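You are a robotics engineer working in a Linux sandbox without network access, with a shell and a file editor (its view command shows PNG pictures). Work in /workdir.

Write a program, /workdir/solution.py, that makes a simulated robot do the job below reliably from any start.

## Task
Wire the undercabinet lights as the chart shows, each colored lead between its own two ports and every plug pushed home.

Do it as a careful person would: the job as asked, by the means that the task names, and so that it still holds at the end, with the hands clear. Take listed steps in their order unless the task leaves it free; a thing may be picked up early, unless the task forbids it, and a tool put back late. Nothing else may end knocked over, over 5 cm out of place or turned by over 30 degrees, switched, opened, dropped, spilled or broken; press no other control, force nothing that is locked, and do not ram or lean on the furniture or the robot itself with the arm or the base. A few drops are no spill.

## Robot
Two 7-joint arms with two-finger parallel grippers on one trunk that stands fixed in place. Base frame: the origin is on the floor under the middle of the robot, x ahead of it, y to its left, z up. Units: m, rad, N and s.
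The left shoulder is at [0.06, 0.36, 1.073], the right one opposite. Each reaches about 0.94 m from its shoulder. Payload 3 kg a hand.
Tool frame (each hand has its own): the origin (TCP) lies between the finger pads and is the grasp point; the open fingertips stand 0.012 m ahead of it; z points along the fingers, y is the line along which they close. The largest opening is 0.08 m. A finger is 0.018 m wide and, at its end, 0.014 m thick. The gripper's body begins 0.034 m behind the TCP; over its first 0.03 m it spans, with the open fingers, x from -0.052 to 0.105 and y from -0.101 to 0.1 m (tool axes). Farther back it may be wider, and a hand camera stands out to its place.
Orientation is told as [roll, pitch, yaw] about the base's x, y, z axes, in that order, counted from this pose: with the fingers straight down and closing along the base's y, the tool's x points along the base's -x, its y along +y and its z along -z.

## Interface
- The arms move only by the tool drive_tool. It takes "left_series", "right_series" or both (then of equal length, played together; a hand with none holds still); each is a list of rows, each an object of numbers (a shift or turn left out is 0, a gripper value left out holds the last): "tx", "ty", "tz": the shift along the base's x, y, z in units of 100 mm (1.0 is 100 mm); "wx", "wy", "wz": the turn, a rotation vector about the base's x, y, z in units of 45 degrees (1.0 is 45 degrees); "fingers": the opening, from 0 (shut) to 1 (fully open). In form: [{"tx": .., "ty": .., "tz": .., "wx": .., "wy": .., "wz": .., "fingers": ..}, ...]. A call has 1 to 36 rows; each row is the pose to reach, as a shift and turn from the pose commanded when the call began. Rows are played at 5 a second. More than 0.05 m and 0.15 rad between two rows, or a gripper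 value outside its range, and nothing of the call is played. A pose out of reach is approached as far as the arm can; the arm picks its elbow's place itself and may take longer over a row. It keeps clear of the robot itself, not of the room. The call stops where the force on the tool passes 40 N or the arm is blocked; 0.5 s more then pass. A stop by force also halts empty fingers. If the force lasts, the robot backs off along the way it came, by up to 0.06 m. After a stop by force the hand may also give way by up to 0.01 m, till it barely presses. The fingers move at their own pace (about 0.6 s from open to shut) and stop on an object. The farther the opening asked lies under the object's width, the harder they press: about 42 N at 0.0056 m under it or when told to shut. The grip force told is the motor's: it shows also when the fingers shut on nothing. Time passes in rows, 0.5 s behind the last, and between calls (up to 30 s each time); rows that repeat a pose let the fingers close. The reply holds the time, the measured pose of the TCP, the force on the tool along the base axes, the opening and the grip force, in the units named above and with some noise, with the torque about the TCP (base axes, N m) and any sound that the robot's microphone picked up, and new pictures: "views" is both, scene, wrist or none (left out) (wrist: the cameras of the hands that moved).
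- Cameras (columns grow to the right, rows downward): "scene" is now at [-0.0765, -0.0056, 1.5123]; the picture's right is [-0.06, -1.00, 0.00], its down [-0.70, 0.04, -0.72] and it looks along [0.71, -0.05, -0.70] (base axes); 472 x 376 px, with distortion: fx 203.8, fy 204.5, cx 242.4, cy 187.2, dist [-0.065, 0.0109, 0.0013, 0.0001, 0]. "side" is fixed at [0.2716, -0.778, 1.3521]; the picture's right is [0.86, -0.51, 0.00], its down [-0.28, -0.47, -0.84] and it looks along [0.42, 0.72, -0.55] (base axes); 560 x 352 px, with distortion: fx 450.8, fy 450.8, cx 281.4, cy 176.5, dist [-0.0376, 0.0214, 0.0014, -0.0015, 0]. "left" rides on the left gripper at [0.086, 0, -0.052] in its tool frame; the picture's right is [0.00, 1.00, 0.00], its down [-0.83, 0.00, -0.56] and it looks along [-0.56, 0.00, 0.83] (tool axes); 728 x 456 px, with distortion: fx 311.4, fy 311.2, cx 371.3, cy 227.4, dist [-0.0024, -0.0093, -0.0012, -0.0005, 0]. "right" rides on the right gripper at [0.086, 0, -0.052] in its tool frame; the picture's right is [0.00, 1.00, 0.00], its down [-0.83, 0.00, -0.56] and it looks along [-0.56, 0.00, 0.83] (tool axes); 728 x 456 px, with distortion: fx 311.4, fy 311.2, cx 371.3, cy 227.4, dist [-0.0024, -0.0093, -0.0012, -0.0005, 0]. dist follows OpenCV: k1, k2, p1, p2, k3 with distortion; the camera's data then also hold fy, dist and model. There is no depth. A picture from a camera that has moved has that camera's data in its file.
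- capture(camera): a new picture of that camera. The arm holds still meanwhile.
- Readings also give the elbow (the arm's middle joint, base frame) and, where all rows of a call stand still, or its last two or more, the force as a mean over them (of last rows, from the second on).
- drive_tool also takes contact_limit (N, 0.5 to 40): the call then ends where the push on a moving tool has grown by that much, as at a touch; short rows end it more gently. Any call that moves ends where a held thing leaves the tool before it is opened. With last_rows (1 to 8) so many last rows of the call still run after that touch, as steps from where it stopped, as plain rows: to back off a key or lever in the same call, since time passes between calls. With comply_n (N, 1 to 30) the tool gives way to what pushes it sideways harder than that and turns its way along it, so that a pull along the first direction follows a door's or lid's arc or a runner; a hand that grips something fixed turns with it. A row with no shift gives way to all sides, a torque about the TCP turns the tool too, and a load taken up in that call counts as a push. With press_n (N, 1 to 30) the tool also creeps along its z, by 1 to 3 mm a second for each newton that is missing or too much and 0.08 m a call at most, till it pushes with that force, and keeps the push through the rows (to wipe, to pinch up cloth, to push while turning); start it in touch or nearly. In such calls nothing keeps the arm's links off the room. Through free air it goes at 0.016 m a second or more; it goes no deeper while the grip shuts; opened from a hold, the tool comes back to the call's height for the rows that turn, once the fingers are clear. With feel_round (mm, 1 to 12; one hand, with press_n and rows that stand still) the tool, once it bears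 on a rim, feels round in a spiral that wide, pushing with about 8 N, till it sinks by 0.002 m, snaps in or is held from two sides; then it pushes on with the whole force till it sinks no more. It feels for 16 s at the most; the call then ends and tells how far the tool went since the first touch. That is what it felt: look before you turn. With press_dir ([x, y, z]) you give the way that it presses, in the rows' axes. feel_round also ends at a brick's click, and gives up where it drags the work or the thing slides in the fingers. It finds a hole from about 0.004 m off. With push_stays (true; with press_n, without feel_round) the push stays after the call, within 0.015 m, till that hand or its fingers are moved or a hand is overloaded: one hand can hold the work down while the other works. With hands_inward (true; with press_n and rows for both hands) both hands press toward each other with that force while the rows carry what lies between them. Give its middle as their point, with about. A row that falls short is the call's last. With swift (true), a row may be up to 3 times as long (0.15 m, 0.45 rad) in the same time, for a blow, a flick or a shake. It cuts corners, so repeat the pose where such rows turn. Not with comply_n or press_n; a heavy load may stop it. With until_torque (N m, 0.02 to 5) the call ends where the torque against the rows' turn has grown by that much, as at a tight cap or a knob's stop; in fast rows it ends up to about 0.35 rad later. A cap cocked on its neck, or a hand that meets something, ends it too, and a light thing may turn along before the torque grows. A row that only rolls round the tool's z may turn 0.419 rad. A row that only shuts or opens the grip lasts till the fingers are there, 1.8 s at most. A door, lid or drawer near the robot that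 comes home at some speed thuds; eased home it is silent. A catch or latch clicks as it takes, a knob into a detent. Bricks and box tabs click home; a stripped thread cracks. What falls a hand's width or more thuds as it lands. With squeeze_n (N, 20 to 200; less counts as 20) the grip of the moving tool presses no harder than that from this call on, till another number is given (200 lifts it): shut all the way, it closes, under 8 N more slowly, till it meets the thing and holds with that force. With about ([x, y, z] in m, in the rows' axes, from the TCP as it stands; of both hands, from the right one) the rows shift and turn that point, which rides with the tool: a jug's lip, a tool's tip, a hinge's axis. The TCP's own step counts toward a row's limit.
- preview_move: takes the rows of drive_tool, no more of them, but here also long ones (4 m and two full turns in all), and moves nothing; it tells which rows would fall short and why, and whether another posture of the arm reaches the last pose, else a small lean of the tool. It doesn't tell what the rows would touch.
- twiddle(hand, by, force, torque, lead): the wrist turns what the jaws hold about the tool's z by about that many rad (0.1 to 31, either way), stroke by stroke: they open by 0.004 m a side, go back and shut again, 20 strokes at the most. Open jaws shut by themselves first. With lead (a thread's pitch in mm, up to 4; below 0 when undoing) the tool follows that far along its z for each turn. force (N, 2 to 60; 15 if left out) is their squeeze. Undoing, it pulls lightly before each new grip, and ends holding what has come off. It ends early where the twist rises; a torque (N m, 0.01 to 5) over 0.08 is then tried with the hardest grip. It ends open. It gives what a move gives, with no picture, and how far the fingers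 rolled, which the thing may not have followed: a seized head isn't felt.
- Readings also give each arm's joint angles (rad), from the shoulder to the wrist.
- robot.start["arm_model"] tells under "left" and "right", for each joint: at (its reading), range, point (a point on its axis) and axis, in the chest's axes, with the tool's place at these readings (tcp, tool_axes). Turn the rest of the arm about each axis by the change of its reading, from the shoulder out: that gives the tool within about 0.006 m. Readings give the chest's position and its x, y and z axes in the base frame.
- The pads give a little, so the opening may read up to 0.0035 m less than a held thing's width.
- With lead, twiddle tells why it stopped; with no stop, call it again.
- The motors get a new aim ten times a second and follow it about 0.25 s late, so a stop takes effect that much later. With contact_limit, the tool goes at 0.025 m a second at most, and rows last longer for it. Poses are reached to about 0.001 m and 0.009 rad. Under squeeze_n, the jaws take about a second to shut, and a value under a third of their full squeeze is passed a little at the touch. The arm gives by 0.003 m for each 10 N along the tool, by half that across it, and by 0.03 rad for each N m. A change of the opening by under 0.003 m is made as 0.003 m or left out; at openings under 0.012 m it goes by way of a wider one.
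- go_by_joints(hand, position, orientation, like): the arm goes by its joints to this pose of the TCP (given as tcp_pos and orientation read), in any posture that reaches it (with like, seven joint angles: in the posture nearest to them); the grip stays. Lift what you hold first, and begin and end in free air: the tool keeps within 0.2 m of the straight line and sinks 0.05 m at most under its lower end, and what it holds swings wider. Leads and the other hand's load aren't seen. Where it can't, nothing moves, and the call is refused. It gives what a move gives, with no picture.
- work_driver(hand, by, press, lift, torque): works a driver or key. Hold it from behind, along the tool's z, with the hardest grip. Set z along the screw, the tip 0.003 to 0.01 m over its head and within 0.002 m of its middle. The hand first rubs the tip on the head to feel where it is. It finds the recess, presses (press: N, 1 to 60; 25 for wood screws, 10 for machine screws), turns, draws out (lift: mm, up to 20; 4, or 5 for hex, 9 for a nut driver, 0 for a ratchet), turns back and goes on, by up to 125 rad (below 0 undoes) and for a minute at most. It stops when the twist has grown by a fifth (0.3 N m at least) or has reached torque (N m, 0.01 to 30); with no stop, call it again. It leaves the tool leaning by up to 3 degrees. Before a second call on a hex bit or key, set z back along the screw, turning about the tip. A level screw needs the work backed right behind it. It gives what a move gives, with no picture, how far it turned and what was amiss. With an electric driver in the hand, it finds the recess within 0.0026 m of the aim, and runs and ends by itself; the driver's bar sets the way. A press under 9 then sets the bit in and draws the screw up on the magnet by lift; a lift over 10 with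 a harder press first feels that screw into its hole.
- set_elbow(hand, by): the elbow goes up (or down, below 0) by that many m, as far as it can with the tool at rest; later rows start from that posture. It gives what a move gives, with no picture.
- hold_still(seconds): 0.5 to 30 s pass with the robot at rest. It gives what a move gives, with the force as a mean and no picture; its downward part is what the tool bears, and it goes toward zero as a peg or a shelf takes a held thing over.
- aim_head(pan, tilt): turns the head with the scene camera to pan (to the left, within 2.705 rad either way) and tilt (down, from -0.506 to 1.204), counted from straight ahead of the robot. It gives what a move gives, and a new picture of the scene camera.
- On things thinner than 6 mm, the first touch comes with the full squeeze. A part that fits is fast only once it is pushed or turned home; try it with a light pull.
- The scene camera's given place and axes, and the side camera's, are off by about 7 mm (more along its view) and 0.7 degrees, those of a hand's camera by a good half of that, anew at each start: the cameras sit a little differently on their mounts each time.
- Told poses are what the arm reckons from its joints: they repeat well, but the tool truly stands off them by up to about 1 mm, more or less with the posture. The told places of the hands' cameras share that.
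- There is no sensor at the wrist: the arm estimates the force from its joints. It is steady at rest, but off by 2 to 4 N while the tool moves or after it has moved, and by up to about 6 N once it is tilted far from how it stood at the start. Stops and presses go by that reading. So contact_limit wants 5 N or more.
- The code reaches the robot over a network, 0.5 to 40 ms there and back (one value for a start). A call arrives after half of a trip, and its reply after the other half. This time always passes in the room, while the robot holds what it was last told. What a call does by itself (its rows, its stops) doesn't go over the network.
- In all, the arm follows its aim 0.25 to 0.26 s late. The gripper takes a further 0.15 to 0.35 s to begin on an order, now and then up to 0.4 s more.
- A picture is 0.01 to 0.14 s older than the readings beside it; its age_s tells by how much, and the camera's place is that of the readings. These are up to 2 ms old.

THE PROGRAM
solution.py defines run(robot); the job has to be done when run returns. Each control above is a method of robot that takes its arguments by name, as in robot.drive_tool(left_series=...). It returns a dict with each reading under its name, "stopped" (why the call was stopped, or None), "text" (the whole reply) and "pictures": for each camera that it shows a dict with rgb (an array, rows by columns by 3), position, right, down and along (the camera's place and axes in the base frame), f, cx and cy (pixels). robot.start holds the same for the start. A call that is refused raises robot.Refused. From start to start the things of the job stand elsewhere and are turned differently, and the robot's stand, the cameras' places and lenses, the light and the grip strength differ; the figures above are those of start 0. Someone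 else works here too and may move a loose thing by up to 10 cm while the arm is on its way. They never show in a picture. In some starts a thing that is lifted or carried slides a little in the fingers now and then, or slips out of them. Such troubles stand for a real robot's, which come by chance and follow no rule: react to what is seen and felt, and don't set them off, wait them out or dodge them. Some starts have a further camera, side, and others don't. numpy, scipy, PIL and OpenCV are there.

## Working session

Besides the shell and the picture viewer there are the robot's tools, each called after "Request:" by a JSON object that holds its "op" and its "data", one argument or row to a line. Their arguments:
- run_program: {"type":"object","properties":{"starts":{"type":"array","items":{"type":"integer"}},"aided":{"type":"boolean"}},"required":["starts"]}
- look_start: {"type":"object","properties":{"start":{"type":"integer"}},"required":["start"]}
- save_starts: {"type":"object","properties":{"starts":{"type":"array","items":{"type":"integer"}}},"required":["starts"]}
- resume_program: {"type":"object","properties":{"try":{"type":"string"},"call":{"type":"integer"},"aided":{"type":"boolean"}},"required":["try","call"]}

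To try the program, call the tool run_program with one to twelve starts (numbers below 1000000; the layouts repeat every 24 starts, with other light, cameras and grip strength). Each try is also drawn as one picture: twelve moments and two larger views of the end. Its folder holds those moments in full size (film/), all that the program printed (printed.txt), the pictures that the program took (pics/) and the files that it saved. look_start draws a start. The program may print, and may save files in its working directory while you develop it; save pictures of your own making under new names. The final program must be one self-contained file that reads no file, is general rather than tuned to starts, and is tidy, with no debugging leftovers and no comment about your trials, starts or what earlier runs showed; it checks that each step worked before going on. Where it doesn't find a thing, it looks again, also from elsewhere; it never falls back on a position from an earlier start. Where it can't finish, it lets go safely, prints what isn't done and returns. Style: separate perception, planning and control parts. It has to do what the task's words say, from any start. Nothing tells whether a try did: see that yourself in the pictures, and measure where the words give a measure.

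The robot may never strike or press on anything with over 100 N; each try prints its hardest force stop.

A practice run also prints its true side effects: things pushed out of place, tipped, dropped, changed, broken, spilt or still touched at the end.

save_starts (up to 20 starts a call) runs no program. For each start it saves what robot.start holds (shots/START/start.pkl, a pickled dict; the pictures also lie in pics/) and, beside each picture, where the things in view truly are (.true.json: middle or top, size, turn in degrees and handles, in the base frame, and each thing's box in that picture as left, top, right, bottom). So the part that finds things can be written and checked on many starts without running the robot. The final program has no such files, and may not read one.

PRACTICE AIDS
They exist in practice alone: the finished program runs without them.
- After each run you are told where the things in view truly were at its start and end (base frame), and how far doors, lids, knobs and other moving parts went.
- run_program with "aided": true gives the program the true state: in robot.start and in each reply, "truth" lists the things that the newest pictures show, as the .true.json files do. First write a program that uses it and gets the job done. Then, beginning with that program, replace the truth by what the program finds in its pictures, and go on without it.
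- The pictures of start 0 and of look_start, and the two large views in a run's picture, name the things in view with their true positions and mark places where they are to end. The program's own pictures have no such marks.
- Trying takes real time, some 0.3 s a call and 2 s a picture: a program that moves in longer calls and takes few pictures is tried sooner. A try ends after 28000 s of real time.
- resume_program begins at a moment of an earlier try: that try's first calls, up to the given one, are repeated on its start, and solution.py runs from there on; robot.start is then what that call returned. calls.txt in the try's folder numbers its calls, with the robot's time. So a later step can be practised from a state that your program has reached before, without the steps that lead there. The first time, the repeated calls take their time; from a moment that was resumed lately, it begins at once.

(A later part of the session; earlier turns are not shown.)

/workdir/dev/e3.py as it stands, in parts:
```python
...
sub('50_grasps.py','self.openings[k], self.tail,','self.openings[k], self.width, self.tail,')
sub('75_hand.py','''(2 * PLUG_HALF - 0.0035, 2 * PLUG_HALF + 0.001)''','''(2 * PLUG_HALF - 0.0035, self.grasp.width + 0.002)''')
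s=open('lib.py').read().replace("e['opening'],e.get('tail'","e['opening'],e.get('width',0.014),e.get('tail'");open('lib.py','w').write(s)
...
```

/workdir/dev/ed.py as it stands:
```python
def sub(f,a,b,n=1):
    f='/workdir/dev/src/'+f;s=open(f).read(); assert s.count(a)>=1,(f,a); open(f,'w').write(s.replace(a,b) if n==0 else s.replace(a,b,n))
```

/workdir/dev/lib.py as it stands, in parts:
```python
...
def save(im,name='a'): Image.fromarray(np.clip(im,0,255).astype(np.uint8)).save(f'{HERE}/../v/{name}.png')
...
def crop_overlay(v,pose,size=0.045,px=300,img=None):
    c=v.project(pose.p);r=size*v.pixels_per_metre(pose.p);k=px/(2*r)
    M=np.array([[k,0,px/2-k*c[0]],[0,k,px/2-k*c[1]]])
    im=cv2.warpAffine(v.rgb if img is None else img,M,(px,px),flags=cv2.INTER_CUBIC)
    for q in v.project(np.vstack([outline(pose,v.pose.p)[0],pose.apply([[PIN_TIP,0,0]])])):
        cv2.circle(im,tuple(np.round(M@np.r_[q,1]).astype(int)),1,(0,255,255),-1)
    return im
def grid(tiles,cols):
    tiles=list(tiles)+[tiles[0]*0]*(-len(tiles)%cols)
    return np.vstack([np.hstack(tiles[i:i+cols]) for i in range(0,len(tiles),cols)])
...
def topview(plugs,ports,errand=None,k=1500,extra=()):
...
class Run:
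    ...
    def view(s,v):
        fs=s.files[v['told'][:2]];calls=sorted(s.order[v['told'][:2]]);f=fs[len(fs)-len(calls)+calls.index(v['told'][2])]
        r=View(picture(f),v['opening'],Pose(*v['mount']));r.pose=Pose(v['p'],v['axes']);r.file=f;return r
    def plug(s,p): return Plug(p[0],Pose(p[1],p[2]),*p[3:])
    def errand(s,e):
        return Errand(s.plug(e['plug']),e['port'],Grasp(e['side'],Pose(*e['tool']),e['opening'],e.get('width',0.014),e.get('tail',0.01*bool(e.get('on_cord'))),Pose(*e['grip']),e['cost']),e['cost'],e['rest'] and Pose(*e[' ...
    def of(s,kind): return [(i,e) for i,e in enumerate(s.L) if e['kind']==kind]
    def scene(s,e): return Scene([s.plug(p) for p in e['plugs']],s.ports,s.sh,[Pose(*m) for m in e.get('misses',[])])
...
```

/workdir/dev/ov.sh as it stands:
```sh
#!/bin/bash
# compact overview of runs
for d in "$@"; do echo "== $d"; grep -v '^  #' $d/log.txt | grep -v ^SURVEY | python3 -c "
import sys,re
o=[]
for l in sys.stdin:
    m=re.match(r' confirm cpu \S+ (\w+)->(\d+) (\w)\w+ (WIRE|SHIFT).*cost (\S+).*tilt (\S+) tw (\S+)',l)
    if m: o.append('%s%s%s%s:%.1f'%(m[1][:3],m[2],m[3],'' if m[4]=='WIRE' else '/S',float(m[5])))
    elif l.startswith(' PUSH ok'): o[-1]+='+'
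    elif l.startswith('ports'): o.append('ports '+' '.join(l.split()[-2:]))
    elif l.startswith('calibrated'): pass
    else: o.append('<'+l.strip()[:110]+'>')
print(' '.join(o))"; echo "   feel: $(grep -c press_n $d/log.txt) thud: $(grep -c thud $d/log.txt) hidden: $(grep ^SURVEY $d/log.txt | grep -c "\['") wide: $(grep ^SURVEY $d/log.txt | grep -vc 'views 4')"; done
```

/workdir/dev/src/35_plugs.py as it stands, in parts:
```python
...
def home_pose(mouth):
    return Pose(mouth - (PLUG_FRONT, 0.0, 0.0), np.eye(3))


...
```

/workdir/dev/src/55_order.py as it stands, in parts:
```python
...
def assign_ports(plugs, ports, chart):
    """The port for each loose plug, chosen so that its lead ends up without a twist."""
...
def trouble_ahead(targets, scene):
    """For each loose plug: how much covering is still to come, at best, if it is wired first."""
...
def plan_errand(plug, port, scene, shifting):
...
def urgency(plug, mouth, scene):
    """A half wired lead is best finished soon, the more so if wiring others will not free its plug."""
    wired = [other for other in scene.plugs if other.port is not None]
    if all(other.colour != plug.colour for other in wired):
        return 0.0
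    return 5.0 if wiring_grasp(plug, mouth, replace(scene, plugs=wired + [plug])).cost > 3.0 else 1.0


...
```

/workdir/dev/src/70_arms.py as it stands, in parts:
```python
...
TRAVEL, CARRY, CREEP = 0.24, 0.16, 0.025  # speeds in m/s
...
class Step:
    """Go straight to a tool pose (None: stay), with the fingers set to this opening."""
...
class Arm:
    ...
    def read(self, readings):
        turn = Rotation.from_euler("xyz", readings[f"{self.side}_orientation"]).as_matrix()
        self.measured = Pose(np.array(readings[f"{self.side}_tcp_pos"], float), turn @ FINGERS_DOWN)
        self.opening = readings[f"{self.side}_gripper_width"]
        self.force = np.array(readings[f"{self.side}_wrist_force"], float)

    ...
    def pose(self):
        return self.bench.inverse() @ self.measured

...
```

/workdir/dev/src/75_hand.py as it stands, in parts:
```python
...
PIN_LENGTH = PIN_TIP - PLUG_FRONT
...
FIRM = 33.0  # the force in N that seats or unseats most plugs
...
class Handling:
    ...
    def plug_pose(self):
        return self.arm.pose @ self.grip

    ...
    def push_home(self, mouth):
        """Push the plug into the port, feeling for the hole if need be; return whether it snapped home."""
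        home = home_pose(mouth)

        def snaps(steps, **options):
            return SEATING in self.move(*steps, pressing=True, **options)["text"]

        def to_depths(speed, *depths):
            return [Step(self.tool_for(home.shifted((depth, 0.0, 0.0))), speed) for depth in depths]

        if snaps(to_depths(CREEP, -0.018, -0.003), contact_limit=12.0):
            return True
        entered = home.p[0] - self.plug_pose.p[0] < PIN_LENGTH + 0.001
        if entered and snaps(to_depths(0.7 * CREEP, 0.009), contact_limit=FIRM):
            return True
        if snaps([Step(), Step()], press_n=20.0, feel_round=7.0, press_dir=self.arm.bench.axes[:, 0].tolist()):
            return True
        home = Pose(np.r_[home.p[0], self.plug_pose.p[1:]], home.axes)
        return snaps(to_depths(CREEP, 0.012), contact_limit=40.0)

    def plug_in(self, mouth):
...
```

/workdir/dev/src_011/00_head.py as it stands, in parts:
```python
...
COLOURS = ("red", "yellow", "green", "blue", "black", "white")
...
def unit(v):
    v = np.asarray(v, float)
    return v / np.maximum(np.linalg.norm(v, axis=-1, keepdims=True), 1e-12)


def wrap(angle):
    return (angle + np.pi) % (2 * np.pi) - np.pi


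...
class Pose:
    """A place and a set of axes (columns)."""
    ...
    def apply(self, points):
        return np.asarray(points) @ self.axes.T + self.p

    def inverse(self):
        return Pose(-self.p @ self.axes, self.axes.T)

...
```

```bash
cd /workdir/dev && ./ov.sh ../runs/012*
```

```text
== ../runs/012_start0
ports 0.0345 ryrykbkbgwwg yel1l:0.3+ gre11r:0.3+ bla6r:0.4+ blu7r:0.5+ blu5r:1.0 <PIN -4.3>+ red2l:0.6+ red0l:0.3+ yel3l:1.7+ whi10r:1.4+ whi9r:0.8+ gre8r/S:4.3 gre8r:0.3+ bla4r:2.2 <PIN -3.8>+ <INSPECT [0.4, -1.4, -0.6, 0.9, -0.1, 0.1, -4.9, 0.4, 0.4, -0.9, 0.9, -0.9]> <END 408.6>
   feel: 1 thud: 0 hidden: 0 wide: 0
== ../runs/012_start1
ports 0.0345 ryrykbkbgwwg gre11r:0.3+ gre8r:0.3+ red2l:0.4+ yel3l:0.5+ red0l:0.3+ yel1l/S:3.0 yel1l:0.3+ whi10r/S:3.2 whi9r:0.4+ whi10r:3.3+ blu7r:0.4+ blu5r:1.0+ bla6r:0.3+ bla4r/S:6.1 bla4r:6.6 <PUSH FAILED [-11.3, 137.7, 30.9] h0 r0> bla4r:1.1 <PIN 1.7>+ <INSPECT [-0.1, -0.4, -1.4, 0.4, -1.4, -0.6, -3.6, 1.1, 1.6, 1.9, 1.9, 0.1]> <END 484.7>
   feel: 1 thud: 0 hidden: 0 wide: 0
== ../runs/012_start18
ports 0.035 ryrykbkbgwwg red2l:0.3+ whi10r:0.3+ blu5l:0.3+ red0l:0.3+ bla4l:0.4+ whi9r:0.3+ blu7l/S:3.5 bla6l:0.9 <PIN 2.1>+ blu7l:0.6 <PIN 1.7>+ gre8r:2.1+ gre11r:0.8+ <!! confirm Setback the plug is harder to take than it seemed> yel1l/S:3.4 yel1l:0.3+ yel3l/S:3.9 yel3l:1.3+ <INSPECT [0.0, 0.5, -0.5, 0.8, 0.3, -0.8, -0.3, 0.0, -0.3, -0.3, 0.3, 0.5]> <END 462.0>
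   feel: 1 thud: 0 hidden: 0 wide: 0
== ../runs/012_start19
ports 0.0345 ryrykbkbgwwg whi9r:0.3+ whi10r:0.3+ blu7r:0.4 <PIN -1.6>+ blu5r:0.9+ bla6r:1.2 <PIN -1.6>+ bla4l:0.5+ yel3l:0.4+ yel1l:0.5+ gre8r:0.3+ gre11r:0.8+ red2l/S:4.7 red2l:1.0+ red0l/S:5.8 red0l:6.5+ <INSPECT [0.3, 1.0, -0.3, -0.8, -0.8, -0.3, -4.5, 0.8, 0.5, 0.3, 0.5, -1.3]> <END 431.5>
   feel: 0 thud: 0 hidden: 2 wide: 1
== ../runs/012_start20
ports 0.0345 ryrykbkbgwwg red2l:0.3+ blu7r:0.3+ blu5r:0.5+ bla4r:0.9 <PIN -4.3>+ bla6r/S:3.4 bla6r:0.3+ whi9r:0.3+ gre8r:0.5+ whi10r:0.3+ gre11r:0.3+ yel3l:1.1+ yel1l:1.2+ red0l:0.5+ <INSPECT [1.3, 0.0, 0.0, 0.5, 0.0, -1.0, -1.8, 0.0, -0.3, 0.5, -0.5, 0.0]> <END 407.3>
   feel: 0 thud: 0 hidden: 0 wide: 0
== ../runs/012_start21
ports 0.0345 ryrykbkbgwwg gre11r:0.3+ yel1l:0.3+ whi10r:0.3+ whi9r:0.3+ blu7r:0.7+ red2l:0.3+ yel3l:0.9+ red0l/S:3.4 red0l:0.3+ bla6r:0.5+ bla4l:0.5+ blu5r/S:4.9 blu5l:0.6+ gre8r:1.2+ <INSPECT [0.4, 0.4, -0.9, 0.6, -0.1, 0.4, -5.4, 0.1, 0.1, -0.6, -0.1, -0.4]> <END 413.4>
   feel: 1 thud: 0 hidden: 0 wide: 0
== ../runs/012_start22
ports 0.034 ryrykbkbgwwg whi9r:0.4 <PIN 3.0>+ gre8r:0.4+ whi10r:0.4+ gre11r:0.4+ bla6r:0.4+ red2l:0.4+ blu7r:0.4+ blu5r:0.4+ bla4r:2.1+ yel3l:0.7+ yel1l:1.4+ red0l:0.9 <PIN -3.5>+ <INSPECT [0.0, -0.8, -1.3, -1.3, 0.0, 0.0, -5.3, 0.3, 0.0, 1.0, 0.0, -2.0]> <END 363.4>
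   feel: 1 thud: 0 hidden: 0 wide: 0
== ../runs/012_start23
ports 0.0345 ryrykbkbgwwg whi10r:0.3+ gre11r:0.3+ red2l:0.3+ yel3l:0.3+ yel1l:0.3+ red0l:6.6 <!! set_down Setback the lead is caught> <!! line_up Setback the lead is caught> red0r/S:5.7 red0l:6.3+ bla4r:0.9 <PIN -5.7>+ whi9r:0.3+ bla6r:0.4+ gre8r:0.7+ blu7r/S:4.1 blu5r/S:2.8 <!! set_down Setback the lead is caught> blu7r:0.3+ blu5r/S:3.0 blu5r:0.5+ <INSPECT [-0.3, 1.3, -0.5, -1.5, -1.0, 0.0, 0.3, 0.3, 0.8, 0.0, 0.5, -1.0]> <END 512.4>
   feel: 2 thud: 0 hidden: 0 wide: 0
```

View /workdir/runs/012_start21/film.png

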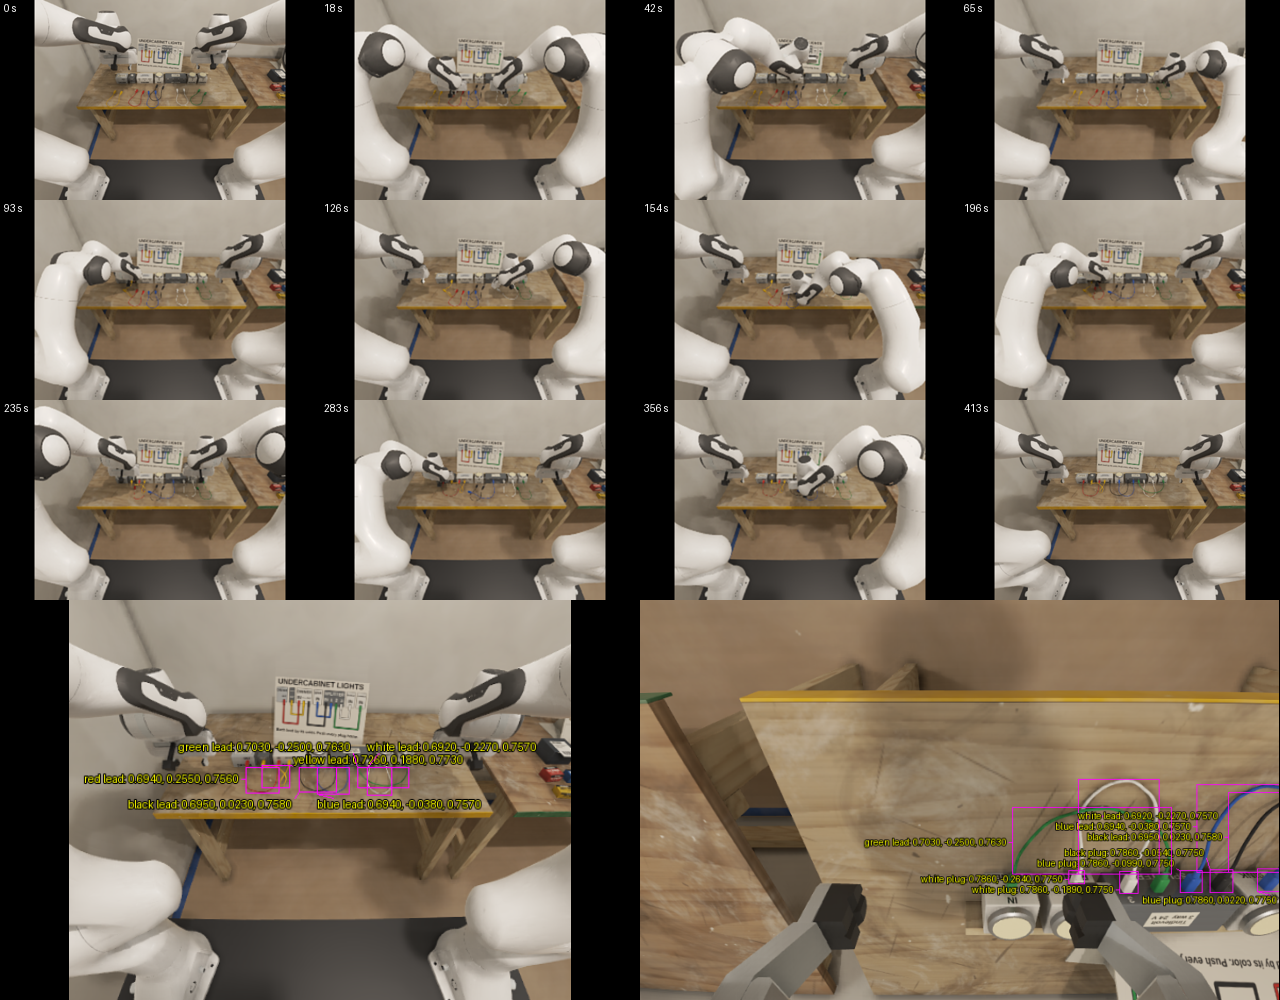

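```bash
cd /workdir/dev && grep -n -A12 "confirm.*yellow->3" ../runs/012_start21/log.txt | cut -c1-240; cat > t36.py <<'EOF'
from lib import *
t=[]
for a in sys.argv[1:]:
    name,port=a.split(':');R=Run(name);port=int(port);c=R.chart[port];m=R.ports[port]
    i,e=R.of('inspect')[-1];V=[R.view(v) for v in e['views']]
    print([(x['centre'],x['tilt'],x['yaw'],x['size']) for x in e['truth'] if c+' plug' in x['name']])
    for v in sorted(V,key=lambda v:abs(v.pose.p[1]-m[1]))[:2]: t.append(crop_overlay(v,home_pose(m),0.07,450)[::-1,::-1])
save(grid(t,2))
EOF
python3 t36.py 012_start21:3 012_start19:2
```

```text
125: confirm cpu 0.1 yellow->3 left WIRE cost 0.94 plug [-95.9, 305.5, 7.0] h48 r0 open 30 tilt 18 tw 10 grip [-1.4, -0.0, 9.3]
126-  #103 drive_tool t 208.0 [('l', 4)]  ([0.6967, 0.2948, 0.79], [3.0, -2.0, -0.0], 0.0301)  
127-  #104 drive_tool t 210.1 [('l', 8)] {'contact_limit': 10.0} ([0.7021, 0.3044, 0.7556], [2.0, -2.0, 2.0], 0.0301)  
128-  #105 drive_tool t 211.3 [('l', 1)]  ([0.7021, 0.3044, 0.7556], [2.0, -2.0, 2.0], 0.0133)  
129-  #106 drive_tool t 221.9 [('l', 11)] {'contact_limit': 14.0} ([0.7439, 0.1452, 0.783], [2.0, -1.0, 2.0], 0.0133)  
130-  #107 capture t 221.9 [] {'camera': 'left'}  
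131-  #108 drive_tool t 224.2 [('l', 9)] {'contact_limit': 12.0} ([0.7704, 0.1447, 0.7833], [3.0, 0.0, 2.0], 0.0133) stopped in row 9 (left hand): the force on the tool changed by as much as was asked; the commanded pose now lies on the row
132-  #109 drive_tool t 228.8 [('l', 2)] {'press_n': 20.0, 'feel_round': 7.0, 'press_dir': [0.9999982825341451, -0.0018533560802224914, 0.0]} ([0.779, 0.1451, 0.785], [1.0, 0.0, -0.0], 0.0133) stopped in row 2 (left hand): it sank and bears
133- PUSH ok [-17.8, 143.1, 36.1] h-1 r-3
134-  #110 drive_tool t 230.0 [('l', 2)]  ([0.7789, 0.145, 0.785], [2.0, -0.0, -1.0], 0.0242)  
135-  #111 drive_tool t 231.2 [('l', 3)]  ([0.7596, 0.144, 0.8575], [3.0, -2.0, 0.0], 0.0242)  
136-  #112 drive_tool t 233.5 [('l', 8), ('r', 8)] {'views': 'wrist'}  
137-  #113 drive_tool t 235.1 [('l', 4), ('r', 4)] {'views': 'wrist'}  
[([0.786, 0.255, 0.775], 90, -90.0, [0.014, 0.014, 0.048]), ([0.784, 0.145, 0.776], 87, 166.0, [0.014, 0.014, 0.048])]
[([0.785, 0.14, 0.775], 91, -34.0, [0.014, 0.014, 0.048]), ([0.785, 0.275, 0.776], 86, 178.0, [0.014, 0.014, 0.048])]
```

View /workdir/v/a.png

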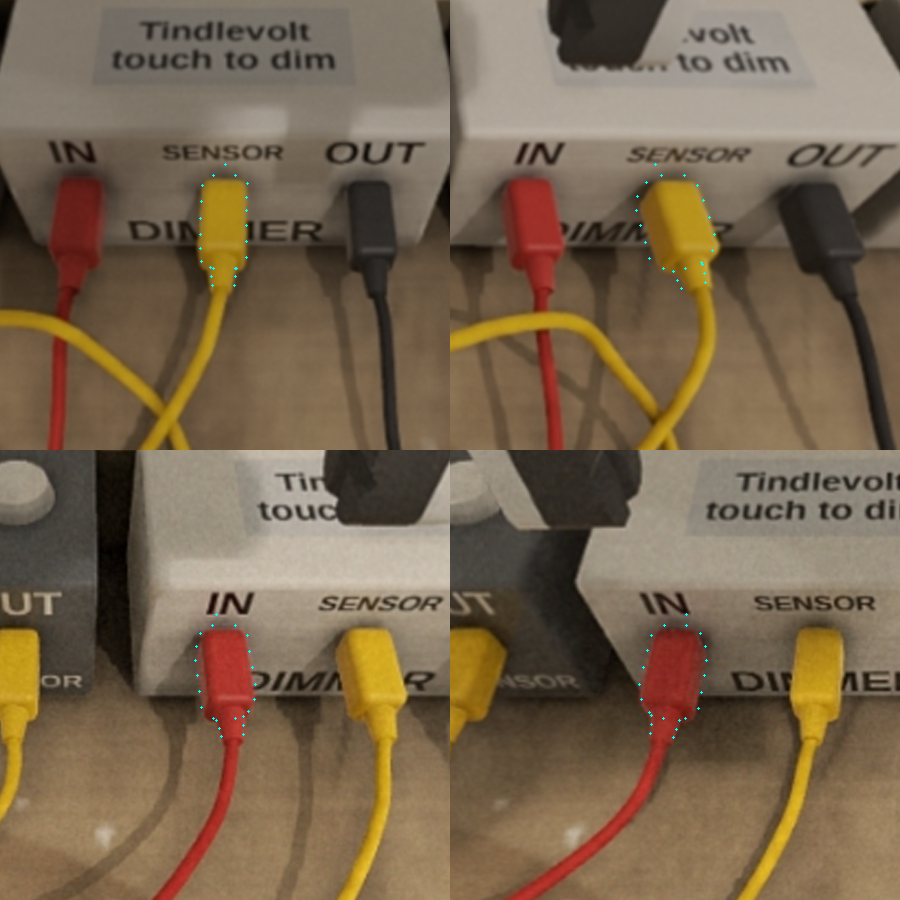

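```bash
cd /workdir/dev && cat > t37.py <<'EOF'
from lib import *
import re,collections
st=collections.defaultdict(list)
for d in sys.argv[1:]:
    name=d.split('/')[-1];R=Run(name);L=open(d+'/log.txt').read().split('\n')
    how={};port=None
    for k,l in enumerate(L):
        m=re.match(r' confirm cpu \S+ \w+->(\d+)',l)
        if m: port=int(m[1])
        if l.startswith(' PUSH ok'):
            p=L[k-1];how[port]=('feel' if 'press_n' in p else re.search(r"contact_limit': (\d+)",p)[1])+('s' if 'stopped' in p else '')
    T={}
    for i,e in R.of('inspect')[-1:]:
        for x in e['truth']:
            if 'plug' in x['name']:
                y=R.bench['left'].inverse().apply(x['centre'])[1];T[int(abs(R.ports[:,1]-y).argmin())]=x
    for p,x in T.items(): st[how[p]].append((round(x['centre'][0]*1000),abs(x['tilt']-90)))
for h,v in st.items(): print(h,sorted(collections.Counter(v).items()))
EOF
python3 t37.py ../runs/011* ../runs/012*
```

```text
33s [((785, 0), 1), ((785, 1), 9), ((785, 2), 2), ((785, 3), 5), ((785, 4), 2), ((786, 0), 41), ((786, 1), 22), ((786, 2), 4)]
33 [((785, 0), 2), ((785, 1), 4), ((785, 2), 2), ((785, 3), 1), ((786, 0), 44), ((786, 1), 11)]
feels [((784, 3), 1), ((785, 0), 1), ((785, 1), 1), ((785, 2), 1), ((785, 3), 2), ((786, 1), 1)]
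40s [((785, 1), 1), ((785, 3), 2)]
```

```bash
cd /workdir/dev && python3 - <<'EOF'
from ed import sub
sub('75_hand.py','''        if snaps(to_depths(CREEP, -0.018, -0.003), contact_limit=12.0):
            return True
        entered = home.p[0] - self.plug_pose.p[0] < PIN_LENGTH + 0.001
        if entered and snaps(to_depths(0.7 * CREEP, 0.009), contact_limit=FIRM):
            return True
        if snaps([Step(), Step()], press_n=20.0, feel_round=7.0, press_dir=self.arm.bench.axes[:, 0].tolist()):
            return True
        home = Pose(np.r_[home.p[0], self.plug_pose.p[1:]], home.axes)
        return snaps(to_depths(CREEP, 0.012), contact_limit=40.0)
''','''        snapped = snaps(to_depths(CREEP, -0.018, -0.003), contact_limit=12.0)
        if snapped or home.p[0] - self.plug_pose.p[0] < PIN_LENGTH + 0.001:
            snapped |= snaps(to_depths(0.7 * CREEP, 0.009), contact_limit=FIRM)
        if not snapped:
            snapped = snaps([Step(), Step()], press_n=20.0, feel_round=7.0, press_dir=self.arm.bench.axes[:, 0].tolist())
            home = Pose(np.r_[home.p[0], self.plug_pose.p[1:]], home.axes)
            snapped |= snaps(to_depths(CREEP, 0.012), contact_limit=FIRM if snapped else 40.0)
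        return snapped
''')
EOF
awk '/^SURVEY 5 /,/^SURVEY 8 /' ../runs/012_start23/log.txt | grep -v "wrist" | sed 's/drive_tool //; s/contact_limit/cl/; s/the force on the tool changed by.*//' | cut -c1-200; cat seq.py; python3 seq.py 012_start23 5 6 7
```

```text
SURVEY 5 cpu 1.1 views 4 plugs 12  filled [1, 2, 3, 10, 11] red->0 left WIRE cost 6.53 plug [-38.9, 259.2, 7.0] h17 r0 open 30 tilt 18 tw -10 grip [-4.2, 0.0, 10.2]
  #88 t 175.3 [('r', 6), ('l', 6)]   
  #89 capture t 175.3 [] {'camera': 'left'}  
 confirm cpu 0.1 red->0 left WIRE cost 6.59 plug [-38.7, 259.4, 7.0] h17 r0 open 27 tilt 18 tw 0 grip [-4.2, 0.0, 10.2]
  #90 t 176.8 [('l', 4)]  ([0.7442, 0.1991, 0.7899], [-3.0, 1.0, -0.0], 0.0267)  
  #91 t 178.9 [('l', 8)] {'cl': 10.0} ([0.7548, 0.2024, 0.756], [-3.0, 1.0, -0.0], 0.0267)  
  #92 t 180.1 [('l', 1)]  ([0.7548, 0.2023, 0.7561], [-3.0, 2.0, 0.0], 0.0132)  
  #93 t 181.9 [('l', 6)] {'cl': 14.0} ([0.7545, 0.2022, 0.7724], [-3.0, 2.0, -3.0], 0.0132) stopped in row 2 (left hand): 
  #94 t 183.2 [('l', 5)] {'cl': 14.0} ([0.7546, 0.2022, 0.7741], [-4.0, 0.0, 0.0], 0.0132) stopped in row 1 (left hand): 
  #95 t 184.7 [('l', 1)] {'cl': 14.0} ([0.7297, 0.2035, 0.7738], [-3.0, 0.0, -1.0], 0.0132)  
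  #96 t 186.1 [('l', 4)] {'cl': 8.0} ([0.73, 0.2036, 0.7577], [-3.0, 3.0, 3.0], 0.0132)  
!! set_down Setback the lead is caught
!! line_up Setback the lead is caught
  #97 t 187.2 [('l', 2)]  ([0.7301, 0.2034, 0.7572], [-2.0, 1.0, -0.0], 0.0244)  
  #98 t 191.9 [('l', 4)] {'cl': 14.0} ([0.6973, 0.1938, 0.8547], [-2.0, -0.0, -0.0], 0.0244)  
SURVEY 6 cpu 1.1 views 4 plugs 12  filled [1, 2, 3, 10, 11] red->0 right SHIFT [-110.0, 351.1, 8.0] h60 r-0 cost 5.57 plug [-63.8, 261.1, 7.0] h18 r-0 open 18 tilt 9 tw 0 grip [-83.2, -91.1, 24.4]
  #101 t 199.5 [('l', 13), ('r', 13)]   
  #102 capture t 199.5 [] {'camera': 'right'}  
 confirm cpu 0.2 red->0 right SHIFT [-110.0, 350.8, 8.0] h60 r-0 cost 5.70 plug [-63.2, 260.8, 7.0] h17 r-0 open 21 tilt 23 tw -10 grip [-92.5, -55.8, 52.5]
  #103 t 202.4 [('r', 7)]  ([0.6067, 0.1707, 0.7869], [-0.0, 1.0, -0.0], 0.0206)  
  #104 t 204.6 [('r', 8)] {'cl': 10.0} ([0.619, 0.1776, 0.7552], [-0.0, -2.0, 3.0], 0.0206)  
  #105 t 205.7 [('r', 1)]  ([0.6181, 0.179, 0.7555], [-1.0, -2.0, 3.0], 0.0029)  
  #106 t 211.7 [('r', 11)] {'cl': 14.0} ([0.6224, 0.1961, 0.7676], [-1.0, -0.0, 0.0], 0.0029)  
  #107 t 212.9 [('r', 3)] {'cl': 8.0} ([0.6227, 0.1961, 0.7557], [-0.0, 0.0, 1.0], 0.0029)  
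  #108 t 214.2 [('r', 2)]  ([0.6217, 0.1958, 0.7556], [-0.0, -1.0, 0.0], 0.0239)  
  #109 t 219.0 [('r', 4)] {'cl': 14.0} ([0.6162, 0.1498, 0.8493], [-0.0, -0.0, -1.0], 0.0239)  
SURVEY 7 cpu 1.1 views 4 plugs 12  filled [1, 2, 3, 10, 11] red->0 left WIRE cost 6.34 plug [-62.6, 264.2, 7.0] h10 r-0 open 27 tilt 12 tw 0 grip [-1.8, 0.0, 8.3]
  #112 t 226.5 [('r', 6), ('l', 6)]   
  #113 capture t 226.5 [] {'camera': 'left'}  
 confirm cpu 0.1 red->0 left WIRE cost 6.34 plug [-62.4, 264.0, 7.0] h10 r-0 open 27 tilt 12 tw 0 grip [-1.8, -0.0, 8.3]
  #114 t 227.4 [('l', 1)]  ([0.7277, 0.2063, 0.7898], [-0.0, 2.0, 1.0], 0.0269)  
  #115 t 229.6 [('l', 8)] {'cl': 10.0} ([0.7348, 0.2084, 0.7553], [-3.0, 1.0, -1.0], 0.0269)  
  #116 t 230.5 [('l', 1)]  ([0.7342, 0.2085, 0.7554], [-3.0, 2.0, -1.0], 0.0132)  
  #117 t 237.2 [('l', 6)] {'cl': 14.0} ([0.7445, 0.2754, 0.7838], [-4.0, -3.0, 0.0], 0.0132)  
  #118 capture t 237.2 [] {'camera': 'left'}  
  #119 t 239.7 [('l', 9)] {'cl': 12.0} ([0.771, 0.2731, 0.7813], [-6.0, -3.0, -1.0], 0.0134) stopped in row 9 (left hand): 
  #120 t 246.6 [('l', 2)] {'press_n': 20.0, 'feel_round': 7.0, 'press_dir': [0.9999998418326227, -0.0005624364224678322, 0.0]} ([0.7777, 0.2736, 0.7838], [-5.0, 1.0, 2.0], 0.0134) stopped in row 2 (le
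  #121 t 248.4 [('l', 4)] {'cl': 40.0} ([0.7816, 0.2743, 0.7817], [-8.0, 1.0, -1.0], 0.0134) stopped in row 4 (left hand): the force on the tool passed its limit at 41 N (the readings are from after t
 PUSH ok [-15.2, 329.0, 33.2] h-0 r-1
  #122 t 249.6 [('l', 2)]  ([0.7802, 0.2734, 0.7816], [-7.0, -0.0, 1.0], 0.0248)  
  #123 t 250.7 [('l', 3)]  ([0.7578, 0.2662, 0.8393], [-7.0, -12.0, -29.0], 0.0267)  
SURVEY 8 cpu 0.9 views 4 plugs 12  filled [0, 1, 2, 3, 10, 11] black->4 right WIRE cost 0.87 plug [-65.2, -62.7, 6.8] h20 r0 open 27 tilt 24 tw 0 grip [-3.5, -0.0, 11.4]
from lib import *
# seq.py run first last : per errand: survey view near the errand, top view, hover, line-up
R=Run(sys.argv[1]);S=R.of('survey');rows=[]
for n in map(int,sys.argv[2:]):
    i,e=S[n];j=S[n+1][0] if n+1<len(S) else len(R.L);rest={x['kind']:x for x in R.L[i+1:j]}
    E=R.errand(rest['confirm']['errand'] if 'confirm' in rest else e['errand']) if e['errand'] else None
    c=E.plug.pose.p[1] if E else 0
    top=topview([R.plug(p) for p in e['plugs']],R.ports,E,1100)[:330];x0=int(np.clip((0.5-c)*1100-240,0,620));top=top[:,x0:x0+480].copy()
    cv2.putText(top,str(n),(5,320),0,0.8,(255,255,255),2)
    V=[R.view(v) for v in e['views'][:2]];v=min(V,key=lambda v:abs(v.pose.p[1]-c))
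    u=int(np.clip(v.project([-0.08,c,0])[0]-240,0,248))
    t=[top,v.rgb[:330,u:u+480][::-1,::-1]]
    for k,sl in (('hover',np.s_[40:370,130:610]),('line',np.s_[120:450,210:530])):
        t.append(R.view(rest[k]['view']).rgb[sl][::-1,::-1] if k in rest else np.zeros((456,728,3),np.uint8)[sl])
    rows.append(np.hstack(t))
save(np.vstack(rows))
```

View /workdir/v/a.png

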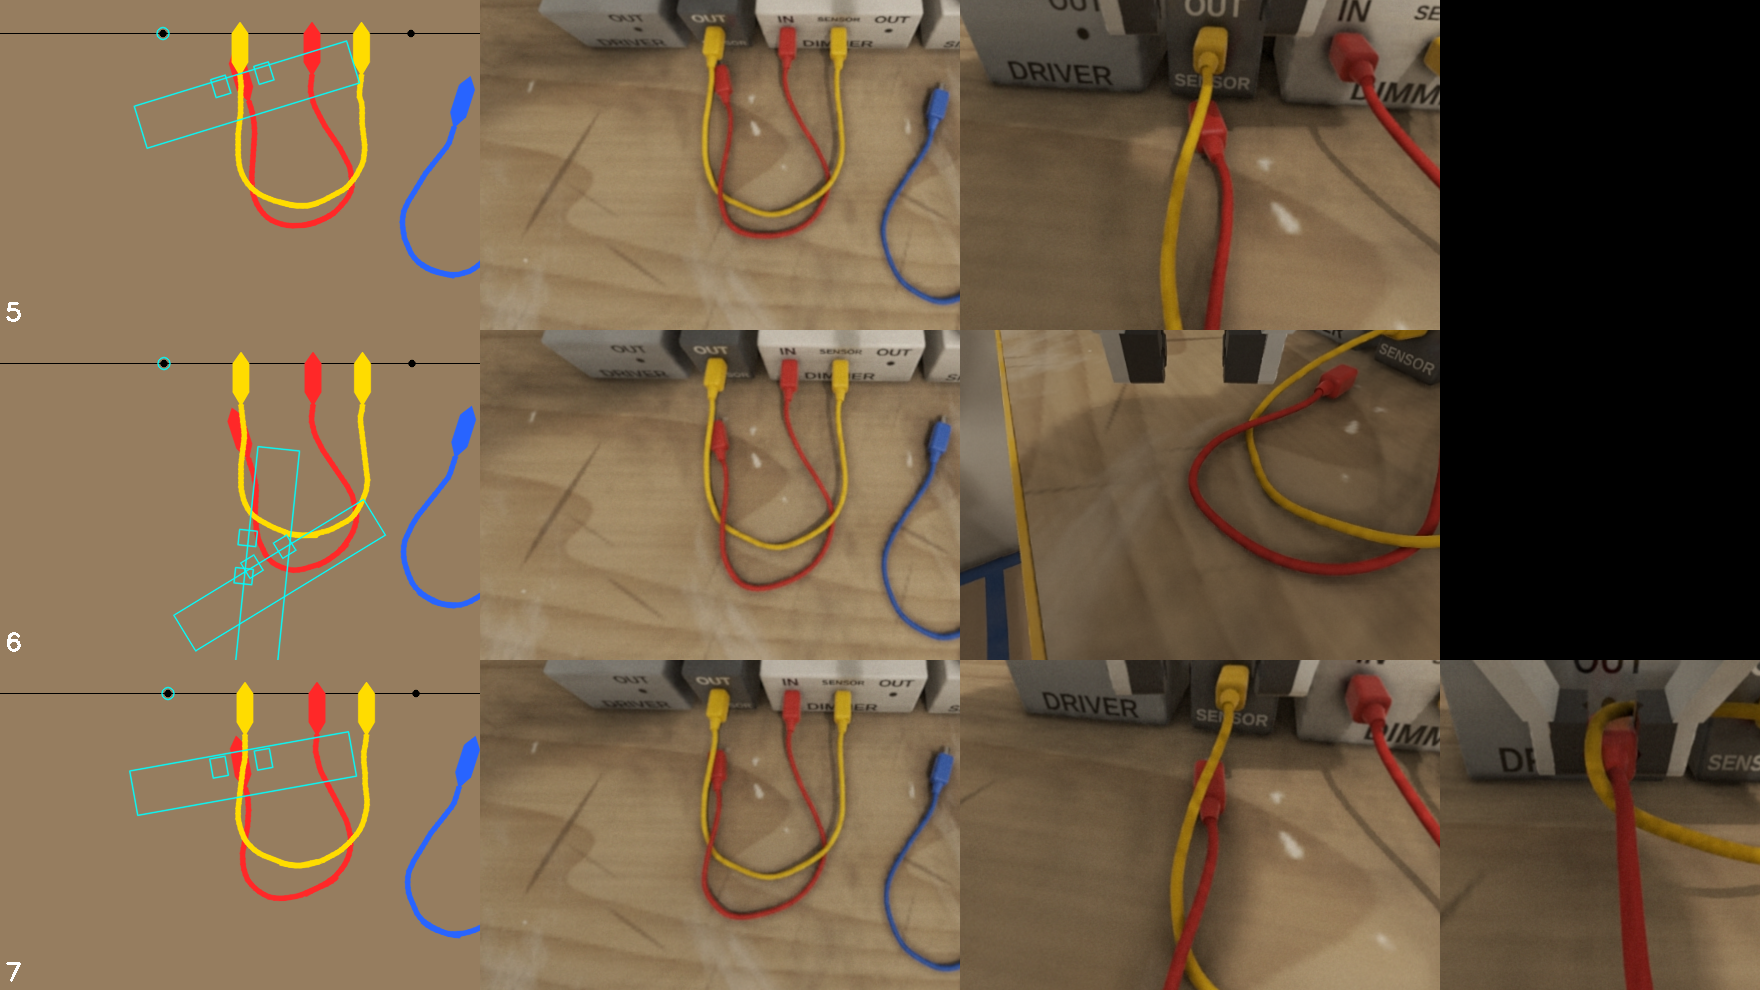

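```bash
cd /workdir/dev && cat > t38.py <<'EOF'
from lib import *
tiles=[]
for a in sys.argv[1:]:
    name,k=a.split(':');R=Run(name);i,e=R.of('survey')[int(k)];sc=R.scene(e)
    T=assign_ports(sc.plugs,R.ports,R.chart);A=trouble_ahead(T,sc)
    print(a,' | '.join('%s%d ahead %.2f urg %.0f wire %.1f'%(p.colour[:3],port,A[p],urgency(p,R.ports[port],sc),plan_errand(p,port,sc,False).cost) for p,port in T.items() if p.colour in os.environ.get('C',' '.join(COLOURS))),'min %.2f'%min(A.values()))
    tiles.append(topview(sc.plugs,R.ports,R.errand(e['errand']),800))
save(grid(tiles,2))
EOF
C="red yellow" python3 t38.py 012_start23:{2,3,4,5} 012_start19:{6,7,10,12}
```

```text
012_start23:2 red0 ahead 1.64 urg 0 wire 0.3 | red2 ahead 0.67 urg 0 wire 0.3 | yel1 ahead 1.05 urg 0 wire 0.3 | yel3 ahead 1.56 urg 0 wire 0.3 min 0.67
012_start23:3 red0 ahead 1.52 urg 1 wire 0.3 | yel1 ahead 1.00 urg 0 wire 0.3 | yel3 ahead 0.58 urg 0 wire 0.3 min 0.58
012_start23:4 red0 ahead 1.42 urg 1 wire 0.3 | yel1 ahead 1.23 urg 1 wire 0.3 min 1.23
012_start23:5 red0 ahead 0.41 urg 5 wire 6.5 min 0.41
012_start19:6 red0 ahead 1.58 urg 0 wire 0.5 | red2 ahead 1.62 urg 0 wire 1.4 | yel1 ahead 1.00 urg 0 wire 0.3 | yel3 ahead 0.86 urg 0 wire 0.3 min 0.86
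012_start19:7 red0 ahead 0.58 urg 0 wire 1000.0 | red2 ahead 0.67 urg 0 wire 1000.0 | yel1 ahead 0.07 urg 1 wire 0.5 min 0.07
012_start19:10 red0 ahead 0.00 urg 0 wire 1000.0 | red2 ahead 0.57 urg 0 wire 1000.0 min 0.00
012_start19:12 red0 ahead 0.00 urg 5 wire 6.3 min 0.00
```

View /workdir/v/a.png

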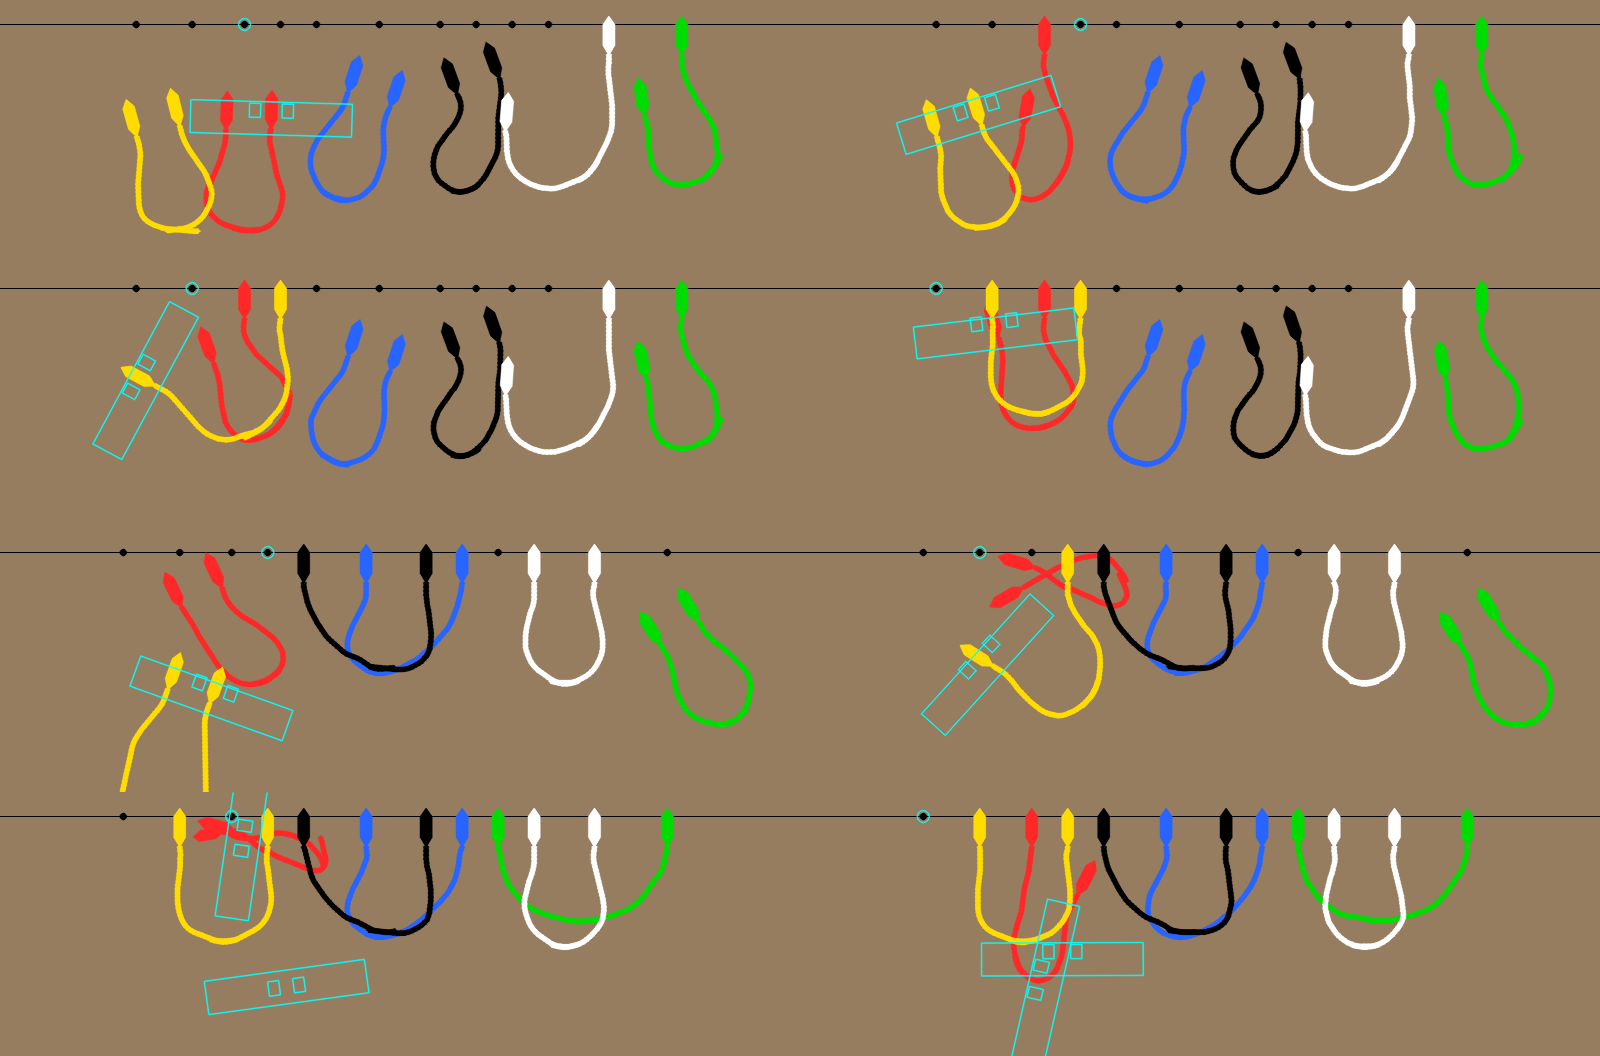

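```bash
cd /workdir/dev && cat > t39.py <<'EOF'
from lib import *
rows=[]
for d in sys.argv[1:]:
    name=d.split('/')[-1];R=Run(name);S=R.of('survey')
    for n,(i,e) in enumerate(S[:-1]):
        rest={x['kind']:x for x in R.L[i+1:S[n+1][0]]}
        if 'take' not in rest: continue
        E=R.errand(rest['confirm']['errand'])
        if E.rest is None or (name=='011_start10' and n>13): continue
        pred=E.rest@E.grasp.grip;p0=E.plug.pose
        sc=R.scene(S[n+1][1]);T=assign_ports(sc.plugs,R.ports,R.chart)
        c=[p for p in T if p.colour==E.plug.colour]
        q=min(c,key=lambda p:min(np.linalg.norm(p.pose.p-pred.p),np.linalg.norm(p.pose.p-p0.p)))
        tool=(E.rest.p-E.grasp.tool.p)[:2];away=unit((E.grasp.tool.p-p0.p)[:2])
        rows.append((E.grasp.tail,'%-12s %2d %s%d tail %3.0f cost %.1f tool %s pull %3.0f turn %4.0f | pred %s got %s turned %4.0f | err %3.0f next wire %.1f%s'%(name,n,E.plug.colour[:3],E.port,E.grasp.tail*1000,E.cost,(tool*1000).round(),1000*tool@away*(E.grasp.tail>0),np.degrees(wrap(pred.heading-p0.heading)),((pred.p-p0.p)[:2]*1000).round(),((q.pose.p-p0.p)[:2]*1000).round(),np.degrees(wrap(q.pose.heading-p0.heading)),1000*np.linalg.norm((q.pose.p-pred.p)[:2]),plan_errand(q,T[q],sc,False).cost,' hid'*E.plug.hidden)))
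for t,l in sorted(rows): print(l)
EOF
python3 t39.py ../runs/011* ../runs/012*
```

```text
011_start17  13 red0 tail   0 cost 8.8 tool [-21. 151.] pull   0 turn -109 | pred [-24. 150.] got [ 9. 10.] turned -180 | err 144 next wire 6.6
012_start23  13 blu5 tail   0 cost 2.8 tool [-57.  -0.] pull  -0 turn   -4 | pred [-57.  -0.] got [-15. -11.] turned   -3 | err  43 next wire 6.5
012_start21   7 red0 tail   5 cost 3.4 tool [-49.  94.] pull  36 turn   -7 | pred [-49.  90.] got [-61. 102.] turned   45 | err  17 next wire 0.3
011_start7   15 bla4 tail   5 cost 2.9 tool [-52. 116.] pull  66 turn    7 | pred [-52. 120.] got [-61. 144.] turned   76 | err  26 next wire 0.6
012_start23  15 blu5 tail   5 cost 3.0 tool [-59. -19.] pull  51 turn  -26 | pred [-50. -30.] got [-65. -20.] turned   27 | err  18 next wire 0.5
011_start11   9 yel1 tail   5 cost 3.1 tool [-47. -24.] pull  50 turn  -45 | pred [-38. -45.] got [-32. -40.] turned  -16 | err   8 next wire 0.3
011_start15  10 whi10 tail   5 cost 3.0 tool [-129.  -39.] pull 134 turn  -12 | pred [-128.  -45.] got [-127.  -48.] turned  -18 | err   4 next wire 0.3
012_start1    5 yel1 tail   5 cost 3.0 tool [-46. -24.] pull  50 turn  -43 | pred [-37. -45.] got [-37. -38.] turned  -11 | err   7 next wire 0.3
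011_start10  10 blu5 tail  15 cost 3.7 tool [  -9. -109.] pull 107 turn -100 | pred [  37. -150.] got [  92. -133.] turned  -97 | err  58 next wire 1.6
011_start7   13 yel1 tail  15 cost 3.2 tool [-27.  36.] pull  34 turn   13 | pred [-26.  45.] got [-3. 41.] turned   21 | err  22 next wire 0.4
011_start16  11 blu7 tail  15 cost 3.2 tool [ -92. -103.] pull 125 turn  -24 | pred [ -88. -120.] got [-126. -143.] turned -111 | err  44 next wire 0.5
012_start20   4 bla6 tail  15 cost 3.4 tool [-145.   99.] pull 176 turn   10 | pred [-142.  105.] got [-148.   91.] turned  -24 | err  15 next wire 0.3
011_start7   10 bla4 tail  15 cost 3.2 tool [-111.  -21.] pull 113 turn  -13 | pred [-110.  -30.] got [-87. -11.] turned   13 | err  30 next wire 0.4
011_start17  10 blu7 tail  15 cost 3.0 tool [ -80. -102.] pull  86 turn   -5 | pred [ -80. -105.] got [-157. -115.] turned  -82 | err  78 next wire 0.4
011_start8   10 yel3 tail  15 cost 3.1 tool [ -73. -101.] pull 109 turn  -27 | pred [ -69. -120.] got [ -72. -145.] turned -152 | err  25 next wire 0.4
011_start6   13 red0 tail  15 cost 4.5 tool [-74. 101.] pull  83 turn    6 | pred [-73. 105.] got [-94. 121.] turned   63 | err  26 next wire 0.4
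011_start6    9 gre8 tail  15 cost 3.4 tool [-86.   1.] pull  76 turn   -1 | pred [-85.  -0.] got [-104.   19.] turned   51 | err  27 next wire 0.3
012_start18  12 yel1 tail  25 cost 3.4 tool [-85.  34.] pull  91 turn   13 | pred [-83.  45.] got [-74.  47.] turned   23 | err   9 next wire 0.3
011_start7    7 yel1 tail  25 cost 3.5 tool [-30. -34.] pull  45 turn  -53 | pred [-11. -75.] got [  15. -108.] turned  -65 | err  42 next wire 5.7
012_start1    7 whi10 tail  25 cost 3.2 tool [-75. -75.] pull  80 turn    0 | pred [-75. -75.] got [-73. -78.] turned   -2 | err   3 next wire 0.4
011_start8   13 bla6 tail  25 cost 3.7 tool [-141.   89.] pull 163 turn   21 | pred [-131.  105.] got [-107.   48.] turned   49 | err  61 next wire 0.4
012_start18  14 yel3 tail  35 cost 3.9 tool [-119.  -70.] pull 133 turn  -68 | pred [-105. -135.] got [ -89. -162.] turned -174 | err  31 next wire 1.2
012_start0   10 gre8 tail  35 cost 4.3 tool [-21. -90.] pull  89 turn   -1 | pred [-20. -90.] got [-25. -86.] turned    6 | err   7 next wire 0.3
012_start18   6 blu7 tail  35 cost 3.5 tool [ -96. -116.] pull 110 turn   -4 | pred [ -96. -120.] got [-125. -147.] turned  -64 | err  40 next wire 0.6
011_start15  14 yel1 tail  35 cost 3.9 tool [38. 50.] pull -62 turn  -53 | pred [58. -0.] got [51. 12.] turned  -21 | err  14 next wire 0.4
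011_start10  12 yel3 tail  45 cost 5.1 tool [-117.  -63.] pull 106 turn  -85 | pred [ -80. -150.] got [ -68. -184.] turned -153 | err  36 next wire 0.5
011_start7    8 whi9 tail  45 cost 4.1 tool [-59. -34.] pull  68 turn   22 | pred [-77. -15.] got [-80. -11.] turned   39 | err   5 next wire 0.3
012_start19  10 red2 tail  45 cost 4.7 tool [-159.  -93.] pull 108 turn  -36 | pred [-132. -105.] got [-134.  -97.] turned  -17 | err   8 next wire 0.9
012_start23  12 blu7 tail  65 cost 4.1 tool [ -44. -121.] pull  21 turn   20 | pred [-44. -90.] got [-45. -79.] turned   30 | err  11 next wire 0.3
012_start21  11 blu5 tail  65 cost 4.9 tool [-10.  -8.] pull  13 turn  -42 | pred [ 26. -60.] got [ 14. -48.] turned  -22 | err  17 next wire 0.6
012_start19  12 red0 tail  75 cost 5.8 tool [-35.  27.] pull  41 turn   87 | pred [-93. 150.] got [-39.  98.] turned   53 | err  75 next wire 6.5
012_start23   6 red0 tail  95 cost 5.7 tool [ 4. 18.] pull  -8 turn   43 | pred [-47.  90.] got [1. 3.] turned   -7 | err  99 next wire 6.3
011_start17  12 red0 tail  95 cost 5.5 tool [-66. 115.] pull -72 turn    7 | pred [-77. 120.] got [-40. -29.] turned  119 | err 153 next wire 1000.0
012_start1   13 bla4 tail 115 cost 6.1 tool [9. 5.] pull -10 turn   56 | pred [-74.  90.] got [-12.  36.] turned   29 | err  82 next wire 6.6
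011_start8   12 bla6 tail 125 cost 6.9 tool [-36. 145.] pull 145 turn  -11 | pred [-59. 135.] got [ -4. 108.] turned    2 | err  62 next wire 7.0 hid
```

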